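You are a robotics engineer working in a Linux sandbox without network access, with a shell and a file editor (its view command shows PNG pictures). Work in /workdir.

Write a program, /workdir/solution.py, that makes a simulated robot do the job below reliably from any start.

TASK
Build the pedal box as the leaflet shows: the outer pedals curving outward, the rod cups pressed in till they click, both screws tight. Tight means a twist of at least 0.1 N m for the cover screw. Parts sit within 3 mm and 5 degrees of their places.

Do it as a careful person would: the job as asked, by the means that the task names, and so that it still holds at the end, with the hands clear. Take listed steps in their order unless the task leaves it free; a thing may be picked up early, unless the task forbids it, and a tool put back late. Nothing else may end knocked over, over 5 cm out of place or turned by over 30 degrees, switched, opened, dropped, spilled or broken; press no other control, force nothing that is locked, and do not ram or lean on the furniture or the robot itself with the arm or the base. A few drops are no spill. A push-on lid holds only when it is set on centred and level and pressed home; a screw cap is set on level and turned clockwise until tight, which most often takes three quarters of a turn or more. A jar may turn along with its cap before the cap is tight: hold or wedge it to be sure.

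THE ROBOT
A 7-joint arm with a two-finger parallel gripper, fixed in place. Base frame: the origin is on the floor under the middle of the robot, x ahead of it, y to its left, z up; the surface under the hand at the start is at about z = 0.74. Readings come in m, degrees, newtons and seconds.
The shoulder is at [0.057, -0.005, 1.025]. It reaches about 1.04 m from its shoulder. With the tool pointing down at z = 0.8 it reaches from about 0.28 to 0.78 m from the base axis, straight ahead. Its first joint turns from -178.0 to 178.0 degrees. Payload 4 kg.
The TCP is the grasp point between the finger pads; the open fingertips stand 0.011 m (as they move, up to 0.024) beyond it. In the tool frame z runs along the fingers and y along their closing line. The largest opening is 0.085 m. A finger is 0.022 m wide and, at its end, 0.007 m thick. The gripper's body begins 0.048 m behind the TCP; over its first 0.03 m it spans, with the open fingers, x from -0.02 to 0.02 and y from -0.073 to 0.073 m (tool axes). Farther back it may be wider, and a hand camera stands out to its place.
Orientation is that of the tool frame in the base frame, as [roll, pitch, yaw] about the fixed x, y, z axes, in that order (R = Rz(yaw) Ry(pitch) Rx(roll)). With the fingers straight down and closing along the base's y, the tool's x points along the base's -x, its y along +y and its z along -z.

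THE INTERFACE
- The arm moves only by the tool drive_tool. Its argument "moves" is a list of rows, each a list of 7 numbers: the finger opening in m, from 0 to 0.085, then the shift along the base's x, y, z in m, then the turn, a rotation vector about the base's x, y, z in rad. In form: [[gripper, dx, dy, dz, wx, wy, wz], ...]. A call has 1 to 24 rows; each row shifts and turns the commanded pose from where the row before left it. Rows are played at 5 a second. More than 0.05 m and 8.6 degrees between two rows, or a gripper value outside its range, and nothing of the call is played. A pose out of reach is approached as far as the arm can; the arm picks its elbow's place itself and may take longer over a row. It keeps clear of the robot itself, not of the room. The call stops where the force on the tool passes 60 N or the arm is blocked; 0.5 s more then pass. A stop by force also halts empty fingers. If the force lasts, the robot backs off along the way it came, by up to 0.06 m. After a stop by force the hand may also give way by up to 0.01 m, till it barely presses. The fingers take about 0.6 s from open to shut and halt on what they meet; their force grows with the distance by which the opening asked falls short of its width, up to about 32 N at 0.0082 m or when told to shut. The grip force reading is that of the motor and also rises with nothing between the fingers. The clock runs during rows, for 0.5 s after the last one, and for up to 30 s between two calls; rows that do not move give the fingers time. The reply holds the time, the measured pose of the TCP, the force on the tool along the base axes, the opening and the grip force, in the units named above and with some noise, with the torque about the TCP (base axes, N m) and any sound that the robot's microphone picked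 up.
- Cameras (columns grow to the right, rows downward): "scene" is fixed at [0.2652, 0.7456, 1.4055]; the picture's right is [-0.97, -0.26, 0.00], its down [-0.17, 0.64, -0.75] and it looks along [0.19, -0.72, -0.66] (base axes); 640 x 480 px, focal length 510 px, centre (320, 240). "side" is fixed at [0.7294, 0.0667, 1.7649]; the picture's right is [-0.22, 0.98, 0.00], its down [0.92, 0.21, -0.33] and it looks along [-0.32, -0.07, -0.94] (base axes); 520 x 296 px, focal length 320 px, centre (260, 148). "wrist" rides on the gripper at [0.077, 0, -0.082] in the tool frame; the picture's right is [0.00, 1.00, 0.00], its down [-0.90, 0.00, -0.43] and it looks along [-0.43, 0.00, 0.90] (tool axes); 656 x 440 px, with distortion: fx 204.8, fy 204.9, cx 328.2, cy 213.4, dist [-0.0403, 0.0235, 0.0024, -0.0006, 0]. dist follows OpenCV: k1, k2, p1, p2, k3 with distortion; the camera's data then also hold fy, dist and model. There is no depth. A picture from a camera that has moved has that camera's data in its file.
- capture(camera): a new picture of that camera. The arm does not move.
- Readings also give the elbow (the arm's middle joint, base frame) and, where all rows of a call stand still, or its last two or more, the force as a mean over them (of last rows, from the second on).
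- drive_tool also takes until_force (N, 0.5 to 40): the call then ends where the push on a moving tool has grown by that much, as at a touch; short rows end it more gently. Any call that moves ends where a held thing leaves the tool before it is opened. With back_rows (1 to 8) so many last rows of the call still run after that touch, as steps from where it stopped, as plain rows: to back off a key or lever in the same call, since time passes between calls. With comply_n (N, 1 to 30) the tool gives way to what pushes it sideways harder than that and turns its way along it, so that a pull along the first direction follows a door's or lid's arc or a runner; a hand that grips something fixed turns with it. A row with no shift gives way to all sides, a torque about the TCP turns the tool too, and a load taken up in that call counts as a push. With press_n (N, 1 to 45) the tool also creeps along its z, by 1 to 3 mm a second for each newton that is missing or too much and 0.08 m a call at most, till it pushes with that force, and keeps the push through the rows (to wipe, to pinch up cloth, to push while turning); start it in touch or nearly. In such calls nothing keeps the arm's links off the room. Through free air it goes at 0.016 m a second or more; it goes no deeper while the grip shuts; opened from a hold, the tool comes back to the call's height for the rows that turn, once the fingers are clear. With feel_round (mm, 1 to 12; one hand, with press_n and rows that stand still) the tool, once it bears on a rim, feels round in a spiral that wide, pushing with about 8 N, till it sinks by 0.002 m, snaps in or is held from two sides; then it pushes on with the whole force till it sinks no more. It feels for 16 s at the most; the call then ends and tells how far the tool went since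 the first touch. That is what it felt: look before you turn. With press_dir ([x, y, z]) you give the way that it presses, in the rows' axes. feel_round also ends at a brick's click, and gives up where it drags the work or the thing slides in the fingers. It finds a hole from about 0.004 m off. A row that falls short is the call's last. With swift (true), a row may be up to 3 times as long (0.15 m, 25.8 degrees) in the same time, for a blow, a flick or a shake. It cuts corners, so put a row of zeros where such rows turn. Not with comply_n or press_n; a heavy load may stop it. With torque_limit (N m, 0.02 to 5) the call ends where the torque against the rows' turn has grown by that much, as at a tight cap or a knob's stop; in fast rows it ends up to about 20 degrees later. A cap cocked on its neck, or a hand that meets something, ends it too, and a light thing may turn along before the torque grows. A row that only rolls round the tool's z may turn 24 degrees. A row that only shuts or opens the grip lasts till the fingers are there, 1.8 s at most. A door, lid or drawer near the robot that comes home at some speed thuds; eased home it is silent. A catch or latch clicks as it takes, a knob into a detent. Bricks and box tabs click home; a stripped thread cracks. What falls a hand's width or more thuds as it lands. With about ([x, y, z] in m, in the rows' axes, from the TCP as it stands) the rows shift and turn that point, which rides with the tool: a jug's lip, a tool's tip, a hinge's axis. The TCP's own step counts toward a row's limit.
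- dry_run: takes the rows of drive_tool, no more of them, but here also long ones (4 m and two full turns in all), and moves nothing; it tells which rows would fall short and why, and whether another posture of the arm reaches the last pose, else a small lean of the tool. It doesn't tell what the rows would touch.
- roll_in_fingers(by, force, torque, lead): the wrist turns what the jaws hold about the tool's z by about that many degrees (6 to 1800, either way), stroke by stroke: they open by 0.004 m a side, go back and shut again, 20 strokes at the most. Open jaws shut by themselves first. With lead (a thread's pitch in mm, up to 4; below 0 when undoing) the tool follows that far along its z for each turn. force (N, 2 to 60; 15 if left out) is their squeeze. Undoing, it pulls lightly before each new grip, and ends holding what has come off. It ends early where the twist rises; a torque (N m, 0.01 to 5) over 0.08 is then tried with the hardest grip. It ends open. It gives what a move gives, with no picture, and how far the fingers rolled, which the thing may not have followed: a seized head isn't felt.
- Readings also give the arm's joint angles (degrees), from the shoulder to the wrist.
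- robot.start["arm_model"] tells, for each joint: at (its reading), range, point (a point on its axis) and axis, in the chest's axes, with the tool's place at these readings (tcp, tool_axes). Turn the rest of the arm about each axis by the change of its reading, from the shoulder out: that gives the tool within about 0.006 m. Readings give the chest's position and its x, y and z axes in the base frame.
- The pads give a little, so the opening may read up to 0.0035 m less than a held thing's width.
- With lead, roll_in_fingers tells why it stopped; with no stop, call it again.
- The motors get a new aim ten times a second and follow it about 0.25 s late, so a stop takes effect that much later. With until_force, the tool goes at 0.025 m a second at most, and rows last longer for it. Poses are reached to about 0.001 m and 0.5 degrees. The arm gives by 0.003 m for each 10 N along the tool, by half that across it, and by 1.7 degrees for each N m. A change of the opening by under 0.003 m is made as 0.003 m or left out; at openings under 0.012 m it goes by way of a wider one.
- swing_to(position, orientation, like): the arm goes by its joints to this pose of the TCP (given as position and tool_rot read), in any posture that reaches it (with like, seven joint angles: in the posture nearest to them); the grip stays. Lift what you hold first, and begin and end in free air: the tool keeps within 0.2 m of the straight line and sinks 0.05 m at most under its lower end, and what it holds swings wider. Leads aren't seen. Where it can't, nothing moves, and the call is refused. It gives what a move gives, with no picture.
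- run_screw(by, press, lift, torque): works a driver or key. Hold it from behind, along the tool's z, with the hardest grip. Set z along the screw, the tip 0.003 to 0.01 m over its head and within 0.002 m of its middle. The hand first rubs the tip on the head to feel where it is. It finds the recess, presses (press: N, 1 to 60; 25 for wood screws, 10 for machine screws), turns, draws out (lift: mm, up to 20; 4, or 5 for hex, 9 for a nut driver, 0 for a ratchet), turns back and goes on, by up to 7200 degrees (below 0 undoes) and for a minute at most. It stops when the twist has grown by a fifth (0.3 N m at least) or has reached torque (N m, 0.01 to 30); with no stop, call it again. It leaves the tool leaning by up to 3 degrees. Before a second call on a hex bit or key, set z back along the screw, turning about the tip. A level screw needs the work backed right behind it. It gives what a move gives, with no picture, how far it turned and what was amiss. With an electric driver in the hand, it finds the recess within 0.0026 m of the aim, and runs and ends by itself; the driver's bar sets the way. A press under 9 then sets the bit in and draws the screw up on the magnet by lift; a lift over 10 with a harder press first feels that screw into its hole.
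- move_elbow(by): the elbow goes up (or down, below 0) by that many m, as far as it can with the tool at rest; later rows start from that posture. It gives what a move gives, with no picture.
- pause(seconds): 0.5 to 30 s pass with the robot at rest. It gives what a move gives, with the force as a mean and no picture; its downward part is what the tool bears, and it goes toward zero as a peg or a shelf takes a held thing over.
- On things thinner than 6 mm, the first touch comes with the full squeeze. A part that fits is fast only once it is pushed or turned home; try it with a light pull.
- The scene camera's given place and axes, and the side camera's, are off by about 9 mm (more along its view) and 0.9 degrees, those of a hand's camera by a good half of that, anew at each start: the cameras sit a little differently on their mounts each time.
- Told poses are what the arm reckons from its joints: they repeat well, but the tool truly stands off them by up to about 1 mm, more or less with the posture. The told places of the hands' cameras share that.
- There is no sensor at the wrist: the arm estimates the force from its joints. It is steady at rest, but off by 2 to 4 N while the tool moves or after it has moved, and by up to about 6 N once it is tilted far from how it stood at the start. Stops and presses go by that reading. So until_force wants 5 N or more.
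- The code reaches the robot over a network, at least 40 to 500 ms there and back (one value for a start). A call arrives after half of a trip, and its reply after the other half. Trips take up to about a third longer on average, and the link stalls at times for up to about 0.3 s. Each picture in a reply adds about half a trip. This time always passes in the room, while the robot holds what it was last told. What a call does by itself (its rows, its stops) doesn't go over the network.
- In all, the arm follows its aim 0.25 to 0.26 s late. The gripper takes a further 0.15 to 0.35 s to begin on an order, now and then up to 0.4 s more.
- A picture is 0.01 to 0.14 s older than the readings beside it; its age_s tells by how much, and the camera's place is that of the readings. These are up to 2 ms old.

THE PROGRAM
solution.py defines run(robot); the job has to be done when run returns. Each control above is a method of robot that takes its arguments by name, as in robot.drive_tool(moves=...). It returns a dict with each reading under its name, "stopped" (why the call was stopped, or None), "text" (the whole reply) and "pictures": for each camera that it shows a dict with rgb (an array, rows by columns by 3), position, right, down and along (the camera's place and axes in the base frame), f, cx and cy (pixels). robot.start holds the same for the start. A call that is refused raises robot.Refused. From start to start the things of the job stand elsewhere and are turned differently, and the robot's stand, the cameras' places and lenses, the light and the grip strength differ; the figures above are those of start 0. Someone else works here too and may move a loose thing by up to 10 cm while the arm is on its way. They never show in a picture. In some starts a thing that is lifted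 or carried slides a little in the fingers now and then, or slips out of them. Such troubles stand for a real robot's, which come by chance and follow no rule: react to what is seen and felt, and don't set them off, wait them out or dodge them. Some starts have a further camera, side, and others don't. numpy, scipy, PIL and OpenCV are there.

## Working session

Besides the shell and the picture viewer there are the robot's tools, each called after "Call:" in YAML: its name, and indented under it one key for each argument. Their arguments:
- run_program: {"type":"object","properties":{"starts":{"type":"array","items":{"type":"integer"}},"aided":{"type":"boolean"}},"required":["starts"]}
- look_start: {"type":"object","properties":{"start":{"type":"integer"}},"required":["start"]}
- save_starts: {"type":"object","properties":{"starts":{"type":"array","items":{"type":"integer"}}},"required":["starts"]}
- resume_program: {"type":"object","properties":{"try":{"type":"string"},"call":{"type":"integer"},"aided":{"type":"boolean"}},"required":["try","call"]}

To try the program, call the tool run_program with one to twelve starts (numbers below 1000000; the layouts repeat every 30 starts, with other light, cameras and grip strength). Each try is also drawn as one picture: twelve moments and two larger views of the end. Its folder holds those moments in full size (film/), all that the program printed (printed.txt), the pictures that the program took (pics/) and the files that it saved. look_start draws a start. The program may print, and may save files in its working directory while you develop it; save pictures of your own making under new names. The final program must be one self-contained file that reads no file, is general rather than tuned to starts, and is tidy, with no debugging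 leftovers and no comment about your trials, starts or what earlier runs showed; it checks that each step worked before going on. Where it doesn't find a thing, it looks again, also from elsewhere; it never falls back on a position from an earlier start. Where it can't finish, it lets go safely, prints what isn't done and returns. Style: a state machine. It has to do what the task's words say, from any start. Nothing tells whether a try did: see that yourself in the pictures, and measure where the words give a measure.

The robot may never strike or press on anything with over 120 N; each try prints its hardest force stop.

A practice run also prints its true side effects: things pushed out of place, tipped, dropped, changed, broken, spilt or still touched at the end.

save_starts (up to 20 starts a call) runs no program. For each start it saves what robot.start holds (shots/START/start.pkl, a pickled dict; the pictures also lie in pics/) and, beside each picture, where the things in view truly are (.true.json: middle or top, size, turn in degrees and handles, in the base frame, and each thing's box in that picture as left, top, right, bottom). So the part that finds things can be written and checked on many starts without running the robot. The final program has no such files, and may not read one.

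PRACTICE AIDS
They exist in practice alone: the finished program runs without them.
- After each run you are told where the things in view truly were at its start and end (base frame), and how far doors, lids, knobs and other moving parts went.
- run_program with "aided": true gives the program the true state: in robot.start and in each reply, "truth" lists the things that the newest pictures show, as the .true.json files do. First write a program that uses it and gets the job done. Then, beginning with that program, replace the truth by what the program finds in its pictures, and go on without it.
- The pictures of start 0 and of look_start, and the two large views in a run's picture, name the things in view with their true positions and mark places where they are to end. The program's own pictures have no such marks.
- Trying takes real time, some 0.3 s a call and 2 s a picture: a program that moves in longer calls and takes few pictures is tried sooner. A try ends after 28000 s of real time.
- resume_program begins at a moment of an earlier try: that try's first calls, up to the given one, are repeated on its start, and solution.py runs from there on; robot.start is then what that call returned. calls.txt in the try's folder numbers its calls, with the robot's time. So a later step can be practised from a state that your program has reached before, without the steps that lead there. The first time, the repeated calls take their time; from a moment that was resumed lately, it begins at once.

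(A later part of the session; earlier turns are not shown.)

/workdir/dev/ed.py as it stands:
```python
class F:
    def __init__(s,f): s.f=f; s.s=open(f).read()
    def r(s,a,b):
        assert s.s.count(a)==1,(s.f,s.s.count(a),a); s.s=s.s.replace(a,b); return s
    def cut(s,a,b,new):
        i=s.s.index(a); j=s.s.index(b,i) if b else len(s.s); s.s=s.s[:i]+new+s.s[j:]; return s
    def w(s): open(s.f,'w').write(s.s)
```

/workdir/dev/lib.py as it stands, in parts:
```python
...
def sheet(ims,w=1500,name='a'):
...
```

```bash
cd /workdir/dev; cat m9_job.py wrap.py lib.py sim.py t.py t4.py mk.py
```

```text
# ---------------------------------------------------------------- the job as a state machine

PATIENCE = 12
FEET_MARGINS = {CUP: 0.028, SCREW: 0.028, **dict.fromkeys((COVER, *PEDALS), 0.006)}


def cheapest(moves):
    return min(filter(None, moves), key=lambda move: move.cost, default=None)


class Job:
    """Each state does one step and gives the next state. Any Trouble leads to `recover`."""

    def __init__(self, robot):
        self.arm, self.world = Arm(robot), World()
        self.hand = Hand(self.arm, self.world)
        self.troubles = self.surveys = 0

    def run(self):
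        state = self.survey
        while state:
            try:
                state = state()
            except (Trouble, self.arm.robot.Refused) as trouble:
                print(f"{state.__name__}: {trouble}")
                self.troubles += 1
                state = self.recover if self.troubles < PATIENCE else self.give_up

    def steps(self):
        """The states for the steps that are not done, in the leaflet's order, each with what it leaves to do."""
        world, screws = self.world, [screw for screw in self.world.all(SCREW) if screw.base]

        def open_seats(*kinds):
            return sum(COUNTS[kind] for kind in kinds) - len(world.all(*kinds)) + len(world.loose(*kinds))

        steps = [(self.fit_felt, open_seats(FELT), "felts to fit"), (self.fit_pedal, open_seats(*PEDALS), "pedals to fit"),
                 (self.fit_cup, open_seats(CUP), "rod cups to press in"), (self.fit_cover, open_seats(COVER), "cover to put on"),
                 (self.run_down, sum(not screw.run_down for screw in screws), "screws to run down"),
                 (self.fit_screw, open_seats(SCREW), "screws to set in"),
                 (self.tighten, sum(not screw.tight for screw in screws), "screws to tighten")]
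        return [(state, f"{count} {words}") for state, count, words in steps if count]

    def next_step(self):
        steps = self.steps()
        return steps[0][0] if steps else self.finish

    def survey(self):
        """Find everything; where something is missing, look once more from other places before going on."""
        for _ in range(2):
            self.world.take_stock(self.hand.survey(0.025 * bool(self.surveys) * level(137 * self.surveys)))
            self.surveys += 1
            if not self.world.missing():
                break
        return self.next_step

    def recover(self):
        if self.hand.load:
            self.hand.put_back()
        self.hand.lift()
        return self.survey

    def give_up(self):
        """Set down what is held, or at least let go of it, and tell what is left to do."""
        for action in (self.hand.put_back, self.hand.let_go):
            with contextlib.suppress(Trouble, self.arm.robot.Refused):
                if self.hand.load:
                    action()
        with contextlib.suppress(Trouble, self.arm.robot.Refused):
            self.hand.lift()
        print("Not done: " + ", ".join(words for _, words in self.steps()))

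    def finish(self):
        if self.hand.load:
            self.hand.put_back()
        print("The pedal box is built.")

    def fit_felt(self):
        box = self.world.one(BOX)
        seat = next(seat for seat in FELT_SEATS if not self.world.seated(box, seat))
        return self.supply([(felt, box, seat) for felt in self.world.loose(FELT)])

    def fit_pedal(self):
        """First clear the place of the feet and what lies on the pedals."""
        world, box = self.world, self.world.one(BOX)
        pedals = world.loose(*PEDALS)
        in_way = [thing for kind, margin in FEET_MARGINS.items() for thing in world.within(feet_zone(box, margin), kind)]
        riding = [cup for cup in world.loose(CUP) if world.around(cup, 1, *PEDALS)
                  and (cup.middle[2] > TABLE + 0.0115 or 0.3 < abs(cup.T[2, 2]) < 0.9)]
        if move := self.parking([thing for thing in in_way + riding if thing not in pedals]):
            return self.park(move)
        if len(in_way) == 1 and in_way[0] in pedals:
            pedals = in_way
        elif in_way:
            return self.park(self.parking(in_way) or self.parking(self.neighbours(in_way)))
        return self.supply([(pedal, box, PEDAL_SEATS[PEDALS.index(pedal.kind)]) for pedal in pedals])

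    def fit_cup(self):
        pedal = next(pedal for pedal in self.world.all(*PEDALS) if not self.world.seated(pedal, CUP_SEAT))
        return self.supply([(cup, pedal, CUP_SEAT) for cup in self.world.loose(CUP)])

    def fit_cover(self):
        return self.supply([(self.world.one(COVER), self.world.one(BOX), COVER_SEAT)])

    def fit_screw(self):
        cover = self.world.one(COVER)
        seat = next(seat for seat in SCREW_SEATS if not self.world.seated(cover, seat))
        return self.supply([(screw, cover, seat) for screw in self.world.loose(SCREW)])

    def run_down(self):
        self.hand.run_down(next(screw for screw in self.world.all(SCREW) if screw.base and not screw.run_down))
        return self.next_step

    def tighten(self):
        screw = next(screw for screw in self.world.all(SCREW) if not screw.tight)
        if not self.hand.load:
            driver = self.world.one(DRIVER)
            move = Planner(self.world, self.arm, driver).best(driver.T, seat_poses(DRIVER, screw.T))
            if not move:
                raise Trouble("no way to grip the screwdriver was found")
            self.hand.take(move)
        self.hand.tighten(screw)
        return self.next_step

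    def supply(self, choices):
        """Set one of the things into its seat, or else bring one to a place from which that can be done."""
        things = [thing for thing, _, _ in choices]
        if not things:
            raise Trouble("not seen: " + ", ".join(self.world.missing()))
        move = cheapest(Planner(self.world, self.arm, thing).best(
            thing.T, seat_poses(thing.kind, shifted(base.T @ seat, ENTRIES[thing.kind][2] * Z))) for thing, base, seat in choices)
        if not move or move.taking > 7:
            detour = self.parking(things)
            if detour and (not move or detour.taking < move.taking - 4):
                return self.park(detour)
        if not move:
            return self.park(self.parking(self.neighbours(things)))
        _, base, seat = choices[things.index(move.thing)]
        self.build_in(move, base, seat)
        return self.next_step

    def neighbours(self, things):
        return list({id(other): other for thing in things for other in self.world.around(thing, 20, *PARTS)}.values())

    def parking(self, things):
        """The cheapest Move of one of the things to a free place."""
        planners = (Planner(self.world, self.arm, thing) for thing in things)
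        return cheapest(planner.best(planner.thing.T, planner.sites()) for planner in planners)

    def park(self, move):
        if not move:
            raise Trouble("no way to grip the next part was found")
        self.hand.take(move)
        self.hand.put_down(self.hand.load.goal)
        return self.next_step

    def build_in(self, move, base, seat):
        planned = base.T
        self.hand.take(move)
        self.hand.put_in(base, seat, planned)


def run(robot):
    Job(robot).run()


# ================================================================ development wrapper
import pickle, time, sys, traceback, base64, zlib
np.set_printoptions(precision=4, suppress=True, linewidth=200)
KN = {k.name: k for k in COUNTS}
KD = {'parts block': BLOCK, 'pedal box': BOX, 'pedal box cover': COVER, 'felt buffer': FELT, 'sustain pedal': PEDALS[2], 'soft pedal': PEDALS[0],
      'sostenuto pedal': PEDALS[1], 'cross screwdriver': DRIVER, 'rod cup': CUP, 'cover screw': SCREW}
SEATS = FELT_SEATS + PEDAL_SEATS + [CUP_SEAT, COVER_SEAT] + SCREW_SEATS
TC = {BOX: (0, .02, .032), COVER: (0, 0, .028), PEDALS[0]: (-.0055, -.05, .0075), PEDALS[1]: (0, -.05, .007), PEDALS[2]: (.0055, -.05, .0075),
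      FELT: (0, 0, .009), CUP: (0, 0, .0035), SCREW: (0, 0, -.0078), DRIVER: (0, 0, .102), BLOCK: (0, 0, .011)}


class Proxy:
    def __init__(s, robot, n=0):
        s.r, s.start, s.Refused, s.n, s.truth, s.t = robot, robot.start, robot.Refused, n, None, 0
        s.f = open('log.pkl', 'wb'); pickle.dump(('start', {'n': n}, robot.start), s.f)

    def __getattr__(s, name):
        def call(**kw):
            s.n += 1
            try:
                r = getattr(s.r, name)(**kw)
            except s.Refused as e:
                pickle.dump((name, kw, str(e)), s.f); s.f.flush(); say(f'refused {name}: {str(e)[:80]}')
                raise
            pickle.dump((name, kw, r), s.f); s.f.flush()
            if name == 'capture': s.truth = r.get('truth')
            s.t = r.get('time', s.t)
            for l in r['text'].split('\n'):
                if l.startswith('heard') or 'out of reach' in l: say('   ' + l[:100])
            if r['stopped'] and 'changed by as much' not in r['stopped']: say('   stop: ' + r['stopped'][:110])
            return r
        return call


def say(txt):
    with open('trace.txt', 'a') as f: print(f'[{P.n} {P.t:.0f}s] {txt}', file=f)


def mm(v): return np.round(np.asarray(v) * 1000, 1).tolist()
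def yl(T): return f'({round(heading(T[:3,1])-90)%360},{round(math.degrees(math.asin(-T[2,0])))},{round(math.degrees(math.asin(T[2,1])))})'
def err(th):
    ts = [t for t in P.truth or () if KD.get(t['name']) is th.kind]
    if not ts: return ''
    c = apply(th.T, TC[th.kind]); t = min(ts, key=lambda t: np.linalg.norm(c - t['centre']))
    return f"err{np.round((c - t['centre']) * 1000).astype(int).tolist()} tilt{t['tilt']}"


class Pk(pickle.Pickler):
    def persistent_id(s, o):
        if isinstance(o, Kind): return ('k', o.name)
        if isinstance(o, Shape): return ('s', next(k.name for k in COUNTS if k.shape is o))
        if isinstance(o, Proxy): return ('p', 0)
        if isinstance(o, type) and o.__name__ in globals() and globals()[o.__name__] is o and o.__module__ == Job.__module__: return ('c', o.__name__)
        if isinstance(o, np.ndarray):
            for i, x in enumerate(SEATS):
                if x is o: return ('t', i)
class Up(pickle.Unpickler):
    def persistent_load(s, p):
        return {'k': lambda: KN[p[1]], 's': lambda: KN[p[1]].shape, 'p': lambda: P, 't': lambda: SEATS[p[1]], 'c': lambda: globals()[p[1]]}[p[0]]()


def after(cls, name, f, before=None):
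    old = getattr(cls, name)
    def new(s, *a, **k):
        b = before(s, *a, **k) if before else None
        r = old(s, *a, **k); f(s, r, b, *a, **k); return r
    new.__name__ = name; setattr(cls, name, new)


def checkpoint(job, name):
    import io
    b = io.BytesIO(); Pk(b).dump((job, name))
    with open('check.pkl', 'ab') as f: pickle.dump((P.n, name, zlib.compress(b.getvalue())), f)


def instrument():
    global fit
    N = lambda *a, **k: None
    old_fit, last = fit, [None]
    def fit(*a, **k):
        r = old_fit(*a, **k); last[0] = r[1] and round(r[1], 2); return r
    for n in ('survey', 'recover', 'next_step', 'give_up'): after(Job, n, N, lambda s, n=n: (checkpoint(s, n), n != 'next_step' and say('== ' + n)))
    after(World, 'take_stock', lambda s, r, b, *a: say(f'stock missing {s.missing()} cpu {time.process_time():.0f}'))
    after(World, 'confirm', lambda s, r, b, th, v: say(f'  confirm {r} moved{mm(th.middle - b)} up{th.T[2,2]:.2f} {err(th)}'), lambda s, th, v: th.middle)
    after(Hand, 'find_box', lambda s, r, b, *a: say(f'  box {last[0]} moved{mm(s.world.one(BOX).middle - b)[:2]} {err(s.world.one(BOX))}'), lambda s, *a: s.world.one(BOX).middle)
    after(Hand, 'take', lambda s, r, b, m: say(f'  took {yl(s.load.grasp)} w{s.arm.opening*1000:.1f} c{s.load.taking:.0f}'),
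          lambda s, m: say(f'TAKE {m.thing.kind.name} at {m.thing.middle.round(3).tolist()} {yl(m.grasp)} c{m.taking:.0f}/{m.cost-m.taking:.0f}'))
    after(Hand, 'study_load', lambda s, r, b, *a: say(f'  load {last[0]} d{mm(apply(s.load.hold, s.load.thing.shape.middle) - apply(b, s.load.thing.shape.middle))} '
          f'r{np.degrees(turn_between(b, s.load.hold)).round(1).tolist()} {err(s.load.thing)}'), lambda s, *a: s.load.hold)
    after(Hand, 'lower', lambda s, r, b, *a: say(f'  lower {r*1000:.1f} {yl(s.arm.T)} F{s.arm.reply["ft_force"]}'))
    after(Hand, 'put_down', N, lambda s, g: say(f' down at {g[:3,3].round(3).tolist()}'))
    after(Hand, 'sits', lambda s, r, b, th, *a: say(f'  sits {r} {last[0]} d{mm(th.own[:3,3] - b[:3,3])} {err(th)}'), lambda s, th, *a: th.own)
    after(Arm, 'roll', lambda s, r, b, *a: say(f'  roll {s.reply.get("fingers rolled")} z{s.T[2,3]:.4f} F{s.reply["ft_force"]}'))
    after(Arm, 'twist', lambda s, r, b, *a: say(f'  twist {r} {np.degrees(turn_between(b, s.T))[2]:.0f} dz{(s.T[2,3]-b[2,3])*1000:.1f} M{s.reply["torque"][2]} F{s.reply["ft_force"]}'), lambda s, *a: s.T)
    old_init = Trouble.__init__
    Trouble.__init__ = lambda s, m: (old_init(s, m), say('TROUBLE ' + m)) and None


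Arm.snaps = 0
RESUME = None
MAX_TROUBLES = 3


def run(robot):
    global P, PATIENCE
    PATIENCE = MAX_TROUBLES
    P = Proxy(robot, RESUME[0] if RESUME else 0); instrument()
    try:
        if not RESUME: return Job(P).run()
        import io
        job, name = Up(io.BytesIO(zlib.decompress(base64.b64decode(RESUME[1])))).load()
        job.troubles = 0
        job.survey, first = (lambda: (job.__dict__.pop('survey'), getattr(job, name))[1]), None
        job.run()
    except Exception:
        traceback.print_exc(file=sys.stdout); say(traceback.format_exc())
    finally:
        say(f'END cpu {time.process_time():.0f}')
import os
os.environ['OMP_NUM_THREADS']=os.environ['OPENBLAS_NUM_THREADS']='1'
import sys,pickle,glob,time
D=os.path.dirname(os.path.abspath(__file__))
for f in sorted(glob.glob(D+'/m[0-9]*_*.py')): exec(compile(open(f).read(),f,'exec'))
exec(open(D+'/ex.py').read()); cv2.setNumThreads(0)
np.set_printoptions(precision=4,suppress=True,linewidth=160)
def load(f): return pickle.load(open(f,'rb'))
def readlog(d):
    out=[]
    with open(glob.glob(f'{D}/../runs/{d}')[-1]+'/log.pkl','rb') as f:
        while True:
            try: out.append(pickle.load(f))
            except Exception: return out
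def survey(st,cal=True):
    cam=Camera(); f=f'{D}/../runs/020_start{st}/survey.pkl'
    if os.path.exists(f): s,rs=load(f)
    else:
        L=readlog(f'02[12]_start{st}'); s=L[0][2]; rs=[dict(r,arm=L[i-1][2]) for i,(n,k,r) in enumerate(L) if n=='capture']
    V=[View(cam,r['pictures']['wrist'],Tof(r['arm']),r['arm']['gripper_width']) for r in rs]
    f=f'{D}/../tmp/cal{st}.pkl'
    if cal and os.path.exists(f): cam.correction,cam.hue=load(f)
    truth={}
    for r in rs:
        for t in r['truth']: truth[(t['name'],tuple(t['centre']))]=t
    return s,cam,V,list(truth.values())
KN={k.name:k for k in COUNTS}
def world_of(st):
    th,cl,be=load(f'{D}/../tmp/world{st}.pkl'); w=World(); w.things=[Thing(KN[n],T) for n,T in th]; w.clutter,w.beyond=cl,be; return w
def pmap(f,xs):
    import multiprocessing as mp
    with mp.get_context('fork').Pool(2) as p:
< truncated lines 318-362 >
...     else: d=th.T[:3,3]-tpose(ts[0])[:3,3]
            if k is FELT and abs(th.T[2,2])<.9: out.append('felt lying')
            if np.linalg.norm(d[:2])>(.005 if k in (BLOCK,DRIVER) else .003): out.append(f'{k.name} {np.round(d*1000).astype(int).tolist()}')
    return out,w.missing()

import io,zlib
def runlog(d):
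    "dict call number -> (name, kw, reply)"
    L=readlog(d); n=L[0][1].get('n',0); return {n+i:x for i,x in enumerate(L)}
def job_at(d,call):
    ns=dict(globals()); exec(open(D+'/wrap.py').read(),ns); ns['P']=None; cs=[]
    with open(glob.glob(f'{D}/../runs/{d}')[-1]+'/check.pkl','rb') as f:
        while True:
            try: cs.append(pickle.load(f))
            except EOFError: break
    n,name,b=[c for c in cs if c[0]<=call][-1]
    return ns['Up'](io.BytesIO(zlib.decompress(b))).load()[0]
def views_of(L,cam,a,b):
    out=[]
    for n in range(a,b+1):
        if n in L and L[n][0]=='capture' and L[n][1]['camera']=='wrist':
            v=View(cam,L[n][2]['pictures']['wrist'],Tof(L[n-1][2]),L[n-1][2]['gripper_width']); v.truth=L[n][2].get('truth'); v.n=n; out.append(v)
    return out
def crop(v,p,r=30,k=6):
    c=v.project(np.array(p,float)); M=np.array([[k,0,k*(r-c[0])],[0,k,k*(r-c[1])]]); return cv2.warpAffine(v.rgb[:,:,::-1],M,(2*r*k,2*r*k),flags=cv2.INTER_CUBIC)
def over(v,sh,T,r=30,k=6,others=()):
    p=apply(T,sh.middle); im=crop(v,p,r,k); c=v.project(p); im=(255*(im/255.)**.6).astype(np.uint8)
    e=Edges(v,sh,T,list(others))
    if len(e.points):
        e.search(T,2); m=e.misses(apply(T,e.points))
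        for q,f,d in zip(v.project(apply(T,e.points)),e.found,m): cv2.circle(im,tuple(((q-c+r)*k).round().astype(int).tolist()),1,(0,255,0) if f and abs(d)<1 else (255,0,255),-1)
    cv2.putText(im,str(getattr(v,'n','')),(3,14),0,.5,(0,255,255)); return im
def calls(L,a,b):
    for n in range(a,b+1):
        if n in L:
            nm,kw,r=L[n]
            if isinstance(r,str) or nm=='capture': print(n,nm); continue
            o={k:v for k,v in kw.items() if k not in('moves','like','orientation','position','about','press_dir')}
            print(n,nm[:5],o,r['position'],r['tool_rot'],'F',r['ft_force'],'M',r['torque'][2],'w',r['gripper_width'],(r['stopped'] or '')[:45])
from lib import *
def yl(T): return f'{round(heading(T[:3,1])-90)%360},{round(math.degrees(math.asin(-T[2,0])))}'+(f',r{round(math.degrees(math.asin(T[2,1])))}' if abs(T[2,1])>.03 else '')
class R: start=load('../shots/0/start.pkl')
class S(Job):
    def park(s,m):
        if not m: raise Trouble('stuck '+str(''))
        s.out.append(f'P{m.thing.kind.name[:4]}:{m.taking:.0f}'+(f'({yl(m.grasp)})' if m.taking>7 else '')); m.thing.T=m.goal
        if len(s.out)>30: raise Trouble('loop')
        return s.next_step
    def build_in(s,m,base,seat):
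        s.out.append(f'{m.thing.kind.name[:4]}:{m.taking:.0f}/{m.cost-m.taking:.0f}'+(f'({yl(m.grasp)})' if m.taking>7 else '')); m.thing.build_in(base,seat,pose((base.T@seat)[:3,3],m.goal[:3,:3]))
    def run_down(s):
        for t in s.world.all(SCREW): t.run_down=bool(t.base)
        return s.next_step
    def tighten(s):
        d=s.world.one(DRIVER); P=Planner(s.world,s.arm,d); m=P.best(d.T,seat_poses(DRIVER,s.world.all(SCREW)[0].T))
        s.out.append(f'drv:{m.taking:.0f}({yl(m.grasp)})'+str([round(P.stroke(t.T[:3,3],m.hold)[2]) for t in s.world.all(SCREW)]) if m else 'DRV NONE')
def one(st):
    j=S(R); j.world=world_of(st); j.out=[]; t=time.time(); state=j.next_step
    try:
        while state: state=state()
    except Trouble as e: j.out.append(f'TROUBLE {state.__name__} {e}')
    cv2.imwrite(f'../tmp/sim{st}.png',hmap(j.world,st))
    return f'{st} {time.time()-t:.0f}s '+' '.join(j.out)
if __name__=='__main__': pmap(one,[int(a) for a in sys.argv[1:]] or range(30))
from lib import *
import lib
def one(st):
    mode=sys.argv[1]; lib.DEBUG=[]
    s,cam,V,truth=survey(st,cal=mode!='cal'); w=world_of(st) if mode=='small' else World(); t0=time.time()
    w.take_stock(V)
    pickle.dump((cam.correction,cam.hue),open(f'../tmp/cal{st}.pkl','wb'))
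    pickle.dump(([(t.kind.name,t.T) for t in w.things],w.clutter,w.beyond),open(f'../tmp/world{st}.pkl','wb'))
    o=''
    for k in (FELT,CUP,SCREW):
        ts=[t['centre'] for t in truth if KD.get(t['name']) is k]; c=[(sc,[np.linalg.norm(m-t) for t in ts]) for n,sc,m in lib.DEBUG if n==k.name]
        o+=f" {min(max([sc for sc,d in c if d[i]<.008]+[0]) for i in range(len(ts))):.2f}/{max([sc for sc,d in c if min(d)>.014]+[0]):.2f}"
    c=compare(w,truth)
    return f'{st} {time.time()-t0:.0f}s{o} {c if c[0] or c[1] else ""}'
sts=[int(a) for a in sys.argv[2:]] or range(30)
pmap(one,sts)
for k in range(2): sheet([cv2.resize(hmap(world_of(st),st),None,fx=.95,fy=.95) for st in range(15*k,15*k+15)],1620,'ab'[k])
"why has a thing no plan? t4.py layout kind index"
from lib import *
from sim import S,R,yl
st=int(sys.argv[1]); j=S(R); j.world=w=world_of(st); p=np.array(eval(sys.argv[2])); th=min(w.things,key=lambda t:np.linalg.norm(t.middle[:2]-p))
print(th.kind.name,th.middle,'axis',th.T[:3,2]); P=Planner(w,j.arm,th); out=[]
for price,Rr in P.approaches(th.T):
    held=P.squared(th.T,Rr[:,1]); o=th.kind.width+.005; place,sh=P.seat_pads(held,Rr,o); G=pose(place,Rr)
    pts=hand_points(round(o*1000)); g=P.room.gaps(apply(G,pts))[:,0]; b=j.arm.posture(shifted(G,CRUISE*Z),G)
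    out.append(f'{yl(G)}: pads{sh:.0f} cr{P.room.cramping(G,o):.0f} ik{b[0] if b else -1:.0f} {g.min()*1000:.0f}@z{pts[g.argmin(),2]*1000:.0f}')
print(' | '.join(out[:int(sys.argv[3]) if len(sys.argv)>3 else 14]))
g=P.sites(); m=P.best(th.T,g); print(len(g),m and (yl(m.grasp),m.taking,m.cost))
"""mk.py [final | resume RUN CALL] [t=N]"""
import sys,glob,pickle,base64,os,re
D=os.path.dirname(os.path.abspath(__file__)); a=sys.argv[1:]
src=''.join(open(f).read() for f in sorted(glob.glob(D+'/m[0-9]*_*.py')))
if 'final' in a:
    src=re.sub(r'.*if DEBUG is not None.*\n','',src).replace('DEBUG = None\n\n\n','')
else:
    w=open(D+'/wrap.py').read()
    for x in a:
        if x.startswith('t='): w=w.replace('MAX_TROUBLES = 3','MAX_TROUBLES = '+x[2:])
    if 'resume' in a:
        d=glob.glob(f'{D}/../runs/{a[1]}')[-1]; cs=[]
        with open(d+'/check.pkl','rb') as f:
            while True:
                try: cs.append(pickle.load(f))
                except EOFError: break
        n,name,b=[c for c in cs if c[0]<=int(a[2])][-1]; print(os.path.basename(d),'call',n,name)
        w=w.replace('RESUME = None',f'RESUME = ({n}, {base64.b64encode(b)!r})')
    src+=w
compile(src,'s','exec'); open(D+'/../solution.py','w').write(src)
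```

```bash
cd /workdir/dev; sed -n 28,80p lib.py | cut -c1-260; cat ed.py; time python sim.py 2>&1 | cut -c1-420
```

```text
< truncated: earlier output is in /tmp/bash_jobs.1000/9de1d843d53b/stdout >
rod :2/1 Pcove:0 Pcove:0 Pcove:0 Pcove:0 Pcove:0 Pcove:0 Pcove:0 Pcove:0 Pcove:0 Pcove:0 Pcove:0 Pcove:0 Pcove:0 Pcove:0 Pcove:0 Pcove:0 Pcove:0 Pcove:0 Pcove:0 Pcove:0 TROUBLE fit_cup loop
1 22s felt:2/5 felt:1/14 felt:1/14 Prod :1 midd:0/5 sust:0/5 soft:0/5 rod :2/2 rod :4/2 Prod :1 rod :2/2 cove:1/0 scre:4/2 Pscre:2 scre:2/2 drv:14(270,-45)[-4, 4]
2 24s felt:6/5 felt:1/14 felt:1/5 sust:0/5 soft:5/5 midd:16/5(0,0) rod :2/5 Prod :0 rod :2/3 TROUBLE fit_cup stuck 
3 28s felt:2/5 felt:1/14 felt:1/14 Prod :0 sust:0/5 soft:0/5 midd:1/5 rod :2/3 Prod :0 rod :2/3 TROUBLE fit_cup stuck 
4 21s felt:2/5 felt:3/1 felt:1/14 Pscre:1 sust:0/5 midd:1/5 soft:2/5 rod :3/3 rod :2/7 TROUBLE fit_cup stuck 
5 35s felt:2/5 felt:3/2 felt:3/2 Prod :1 soft:0/5 sust:0/5 midd:7/5 rod :2/3 Prod :16(103,0) rod :2/3 Prod :1 rod :2/3 cove:1/0 Pscre:1 scre:2/2 TROUBLE fit_screw stuck 
6 26s felt:2/5 felt:1/14 felt:1/14 Prod :0 soft:0/5 sust:0/5 midd:1/5 rod :2/3 rod :2/4 TROUBLE fit_cup stuck 
7 26s felt:1/14 felt:1/5 felt:7/5 Pscre:4 soft:0/5 midd:10/5(0,0,r-12) sust:24/5(0,0,r-12) rod :3/3 Prod :1 rod :2/3 rod :2/6 cove:1/0 scre:2/2 Pscre:1 scre:2/2 drv:0(273,-45)[-7, -94]
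8 34s felt:4/5 felt:1/5 felt:1/5 Prod :1 Prod :2 soft:0/5 sust:0/5 midd:8/5(0,0,r-12) rod :2/3 rod :2/3 rod :8/4(98,35) cove:0/0 Pscre:1 scre:2/2 TROUBLE fit_screw stuck 
9 37s felt:1/14 Pfelt:2 felt:1/14 Pfelt:2 felt:1/14 Pcove:1 Prod :1 sust:1/5 soft:1/14 Prod :0 TROUBLE fit_pedal stuck 
10 29s felt:2/6 felt:4/2 felt:1/14 Pscre:1 Prod :3 midd:0/5 soft:0/5 sust:0/5 rod :2/1 rod :2/2 Prod :1 rod :2/1 cove:1/0 scre:2/2 Pscre:4 scre:2/2 drv:0(268,-45)[-102, 11]
11 27s felt:1/14 felt:1/14 felt:1/14 Prod :1 Prod :7 sust:5/2 soft:2/5 midd:4/5 rod :2/3 rod :2/2 rod :2/2 cove:0/0 scre:4/2 Pscre:2 scre:2/2 drv:5(260,-55)[12, 1]
12 26s felt:2/6 felt:1/14 felt:1/14 Prod :4 midd:0/5 soft:0/5 sust:0/5 rod :2/1 Prod :17(311,-20) rod :2/2 TROUBLE fit_cup stuck 
13 26s felt:2/5 felt:3/5 felt:1/14 Prod :0 sust:0/5 soft:0/5 midd:5/5 rod :2/3 TROUBLE fit_cup stuck 
14 33s felt:1/14 felt:2/14 felt:2/14 Pcove:1 Prod :2 midd:1/14 sust:1/14 soft:4/14 rod :2/1 rod :2/2 Pscre:1 TROUBLE fit_cup stuck 
15 32s felt:2/5 felt:2/2 felt:1/5 Prod :1 sust:0/5 soft:0/5 midd:8/5(0,0,r-12) rod :3/3 rod :3/4 Prod :1 rod :2/2 cove:1/0 scre:2/2 Pscre:1 scre:2/2 drv:0(271,-45)[2, -12]
16 25s felt:2/5 felt:1/5 felt:1/5 Pscre:1 soft:1/5 sust:4/5 midd:8/5(3,0,r-12) rod :3/3 rod :3/4 TROUBLE fit_cup stuck 
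17 53s felt:1/14 felt:3/5 Pfelt:2 felt:1/14 Prod :7(279,20) Prod :16(300,-45) Pmidd:4 Pscre:1 sust:0/5 midd:0/5 soft:5/5 rod :2/1 rod :2/1 rod :2/4 cove:1/0 scre:2/2 Pscre:1 scre:2/2 drv:0(274,-45)[-2, -20]
18 33s felt:1/14 felt:1/14 Pfelt:2 felt:1/14 soft:0/5 sust:0/5 midd:5/5 rod :4/3 Prod :0 rod :2/3 TROUBLE fit_cup stuck 
19 32s felt:2/5 felt:1/5 felt:2/5 Pscre:1 Prod :0 sust:0/5 soft:2/5 midd:8/5(0,0,r-12) rod :2/3 rod :4/4 TROUBLE fit_cup stuck 
20 38s felt:2/5 felt:1/14 felt:3/14 Prod :1 Psust:0 midd:8/5(359,0,r-12) soft:0/5 sust:1/5 rod :2/1 Prod :0 rod :2/1 TROUBLE fit_cup stuck 
21 44s felt:1/14 felt:1/5 felt:1/5 Prod :0 Prod :3 Prod :0 soft:0/5 sust:0/5 midd:8/5(0,0,r-12) rod :2/3 rod :2/3 rod :3/7 cove:0/0 Pscre:1 scre:2/2 TROUBLE fit_screw not seen: screw
22 39s felt:1/14 Pfelt:2 felt:1/5 Pfelt:2 felt:1/5 Pscre:1 sust:7/5 midd:8/5(0,0,r-12) TROUBLE fit_pedal stuck 
23 51s felt:1/14 felt:1/5 Pfelt:2 felt:1/14 Pcove:1 sust:0/5 midd:7/5 soft:18/2(341,0) rod :2/6 Prod :2 rod :2/3 TROUBLE fit_cup stuck 
24 38s felt:2/5 felt:1/5 Pfelt:4 felt:1/14 Prod :1 sust:0/6 soft:3/5 midd:8/5(2,0,r-12) rod :2/3 rod :10/5(108,-45) TROUBLE fit_cup stuck 
25 47s felt:3/6 felt:2/2 felt:1/14 Pcove:1 sust:1/5 midd:1/5 soft:0/6 rod :3/1 TROUBLE fit_cup stuck 
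26 39s felt:2/5 Pfelt:2 felt:1/14 Pfelt:2 felt:1/14 soft:0/5 sust:0/5 midd:8/5(0,0,r-12) rod :2/4 rod :6/2 Prod :0 rod :2/1 cove:1/0 scre:2/2 Pscre:5 scre:2/2 drv:5(265,-45)[-93, -81]
27 47s felt:4/5 felt:1/14 Pfelt:2 felt:1/14 Pcove:1 Prod :1 sust:1/5 midd:1/5 Psoft:1 Psoft:0 Psoft:
Still running in the background as job /tmp/bash_jobs.1000/9de1d843d53b (pid 5318).
```

```bash
cd /workdir/dev; sleep 20; head -52 /tmp/bash_jobs.1000/9de1d843d53b/stdout | cut -c1-300; tail -4 /tmp/bash_jobs.1000/9de1d843d53b/stdout | cut -c1-300; python -c "
from lib import *
sheet([cv2.imread(f'../tmp/sim{s}.png') for s in (0,2,3,4,5,6,8,9,12,13,14,16)],1700)"
```

```text
def world_of(st):
    th,cl,be=load(f'{D}/../tmp/world{st}.pkl'); w=World(); w.things=[Thing(KN[n],T) for n,T in th]; w.clutter,w.beyond=cl,be; return w
def pmap(f,xs):
    import multiprocessing as mp
    with mp.get_context('fork').Pool(2) as p:
        for r in p.imap(f,xs): print(r,flush=True)
def hmap(w,txt=''):
    H=np.maximum(w.clutter,relief(w.scene(),CELL)); im=cv2.applyColorMap((np.sqrt(H/.28)*255).astype(np.uint8),cv2.COLORMAP_TURBO); im[w.beyond&(H==0)]=90
    im=im.copy(); cv2.putText(im,str(txt),(5,25),0,.8,(255,255,255),2); return im
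def tpose(t):
    T=flat_pose(*t['centre'][:2],t['yaw']); n=t['name']
    if n=='pedal box': return T@pose((0,-.02,0))
    if n.endswith('pedal'): return T@pose(({'sustain':-.0055,'soft':.0055,'sostenuto':0}[n.split()[0]],.05,0))
    if 'driver' in n: return lying(apply(T,[.101,0,.0066]),t['yaw'],3.2)
    return T
KD={'parts block':BLOCK,'pedal box':BOX,'pedal box cover':COVER,'felt buffer':FELT,'sustain pedal':PEDALS[2],'soft pedal':PEDALS[0],'sostenuto pedal':PEDALS[1],'cross screwdriver':DRIVER,'rod cup':CUP,'cover screw':SCREW}
SH={k:v.shape for k,v in KD.items() if v not in (CUP,SCREW)}
def draw(v,scene,k=3,crop=True,pad=12):
    im=cv2.resize(v.rgb[:,:,::-1],None,fx=k,fy=k,interpolation=cv2.INTER_CUBIC); P=[]
    for i,(sh,T) in enumerate(scene):
        e=Edges(v,sh,T,scene[:i]+scene[i+1:])
        if not len(e.points): continue
        e.search(T,2); px=v.project(apply(T,e.points)); m=e.misses(apply(T,e.points))
        if i==0: P=px
        for p,f,d in zip(px,e.found,m): cv2.circle(im,tuple(((p+.5)*k-.5).round().astype(int).tolist()),1 if k>3 else 0,(0,255,0) if f and abs(d)<1 else (255,0,255),-1)
    if crop and len(P):
        a=np.maximum(0,(P.min(0)-pad)*k).astype(int); b=((P.max(0)+pad)*k).astype(int); im=im[a[1]:b[1],a[0]:b[0]]
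    return im
def sheet(ims,w=1500,name='a'):
    rows=[[]]
    for im in ims:
        if rows[-1] and sum(i.shape[1]+2 for i in rows[-1])+im.shape[1]>w: rows.append([])
        rows[-1].append(im[:,:w])
    out=[]
    for r in rows:
        h=max(i.shape[0] for i in r); r=np.hstack([cv2.copyMakeBorder(i,0,h-i.shape[0]+2,0,2,0) for i in r]); out.append(cv2.copyMakeBorder(r,0,0,0,max(0,w+4-r.shape[1]),0)[:,:w+4])
    cv2.imwrite(f'{D}/../tmp/{name}.png',np.vstack(out))
def diff(T,T0): return np.round((T[:3,3]-T0[:3,3])*1000,1),np.round(np.degrees(turn_between(T0,T)),1)
def cam21():
    x,Mt=load(f'{D}/../runs/004_start21/he.pkl'); cam=Camera(); cam.correction=twist_pose(x); cam.mount=Mt; cam.hue=np.array([.865,1,1.105]); return cam
def vload(f,cam):
    r=load(f'{D}/../runs/{f}.pkl'); return View(cam,r['pictures']['wrist'],r['arm']['gripper_width'])

def compare(w,truth):
    out=[]
    for n,k in KD.items():
        ts=[t for t in truth if t['name']==n]
        for th in w.all(k):
            if k.round and k is not DRIVER: d=min((th.middle-t['centre'] for t in ts),key=np.linalg.norm)
            else: d=th.T[:3,3]-tpose(ts[0])[:3,3]
            if k is FELT and abs(th.T[2,2])<.9: out.append('felt lying')
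            if np.linalg.norm(d[:2])>(.005 if k in (BLOCK,DRIVER) else .003): out.append(f'{k.name} {np.round(d*1000).astype(int).tolist()}')
24 38s felt:2/5 felt:1/5 Pfelt:4 felt:1/14 Prod :1 sust:0/6 soft:3/5 midd:8/5(2,0,r-12) rod :2/3 rod :10/5(108,-45) TROUBLE fit_cup stuck 
25 47s felt:3/6 felt:2/2 felt:1/14 Pcove:1 sust:1/5 midd:1/5 soft:0/6 rod :3/1 TROUBLE fit_cup stuck 
26 39s felt:2/5 Pfelt:2 felt:1/14 Pfelt:2 felt:1/14 soft:0/5 sust:0/5 midd:8/5(0,0,r-12) rod :2/4 rod :6/2 Prod :0 rod :2/1 cove:1/0 scre:2/2 Pscre:5 scre:2/2 drv:5(265,-45)[-93, -81]
27 47s felt:4/5 felt:1/14 Pfelt:2 felt:1/14 Pcove:1 Prod :1 sust:1/5 midd:1/5 Psoft:1 Psoft:0 Psoft:
```

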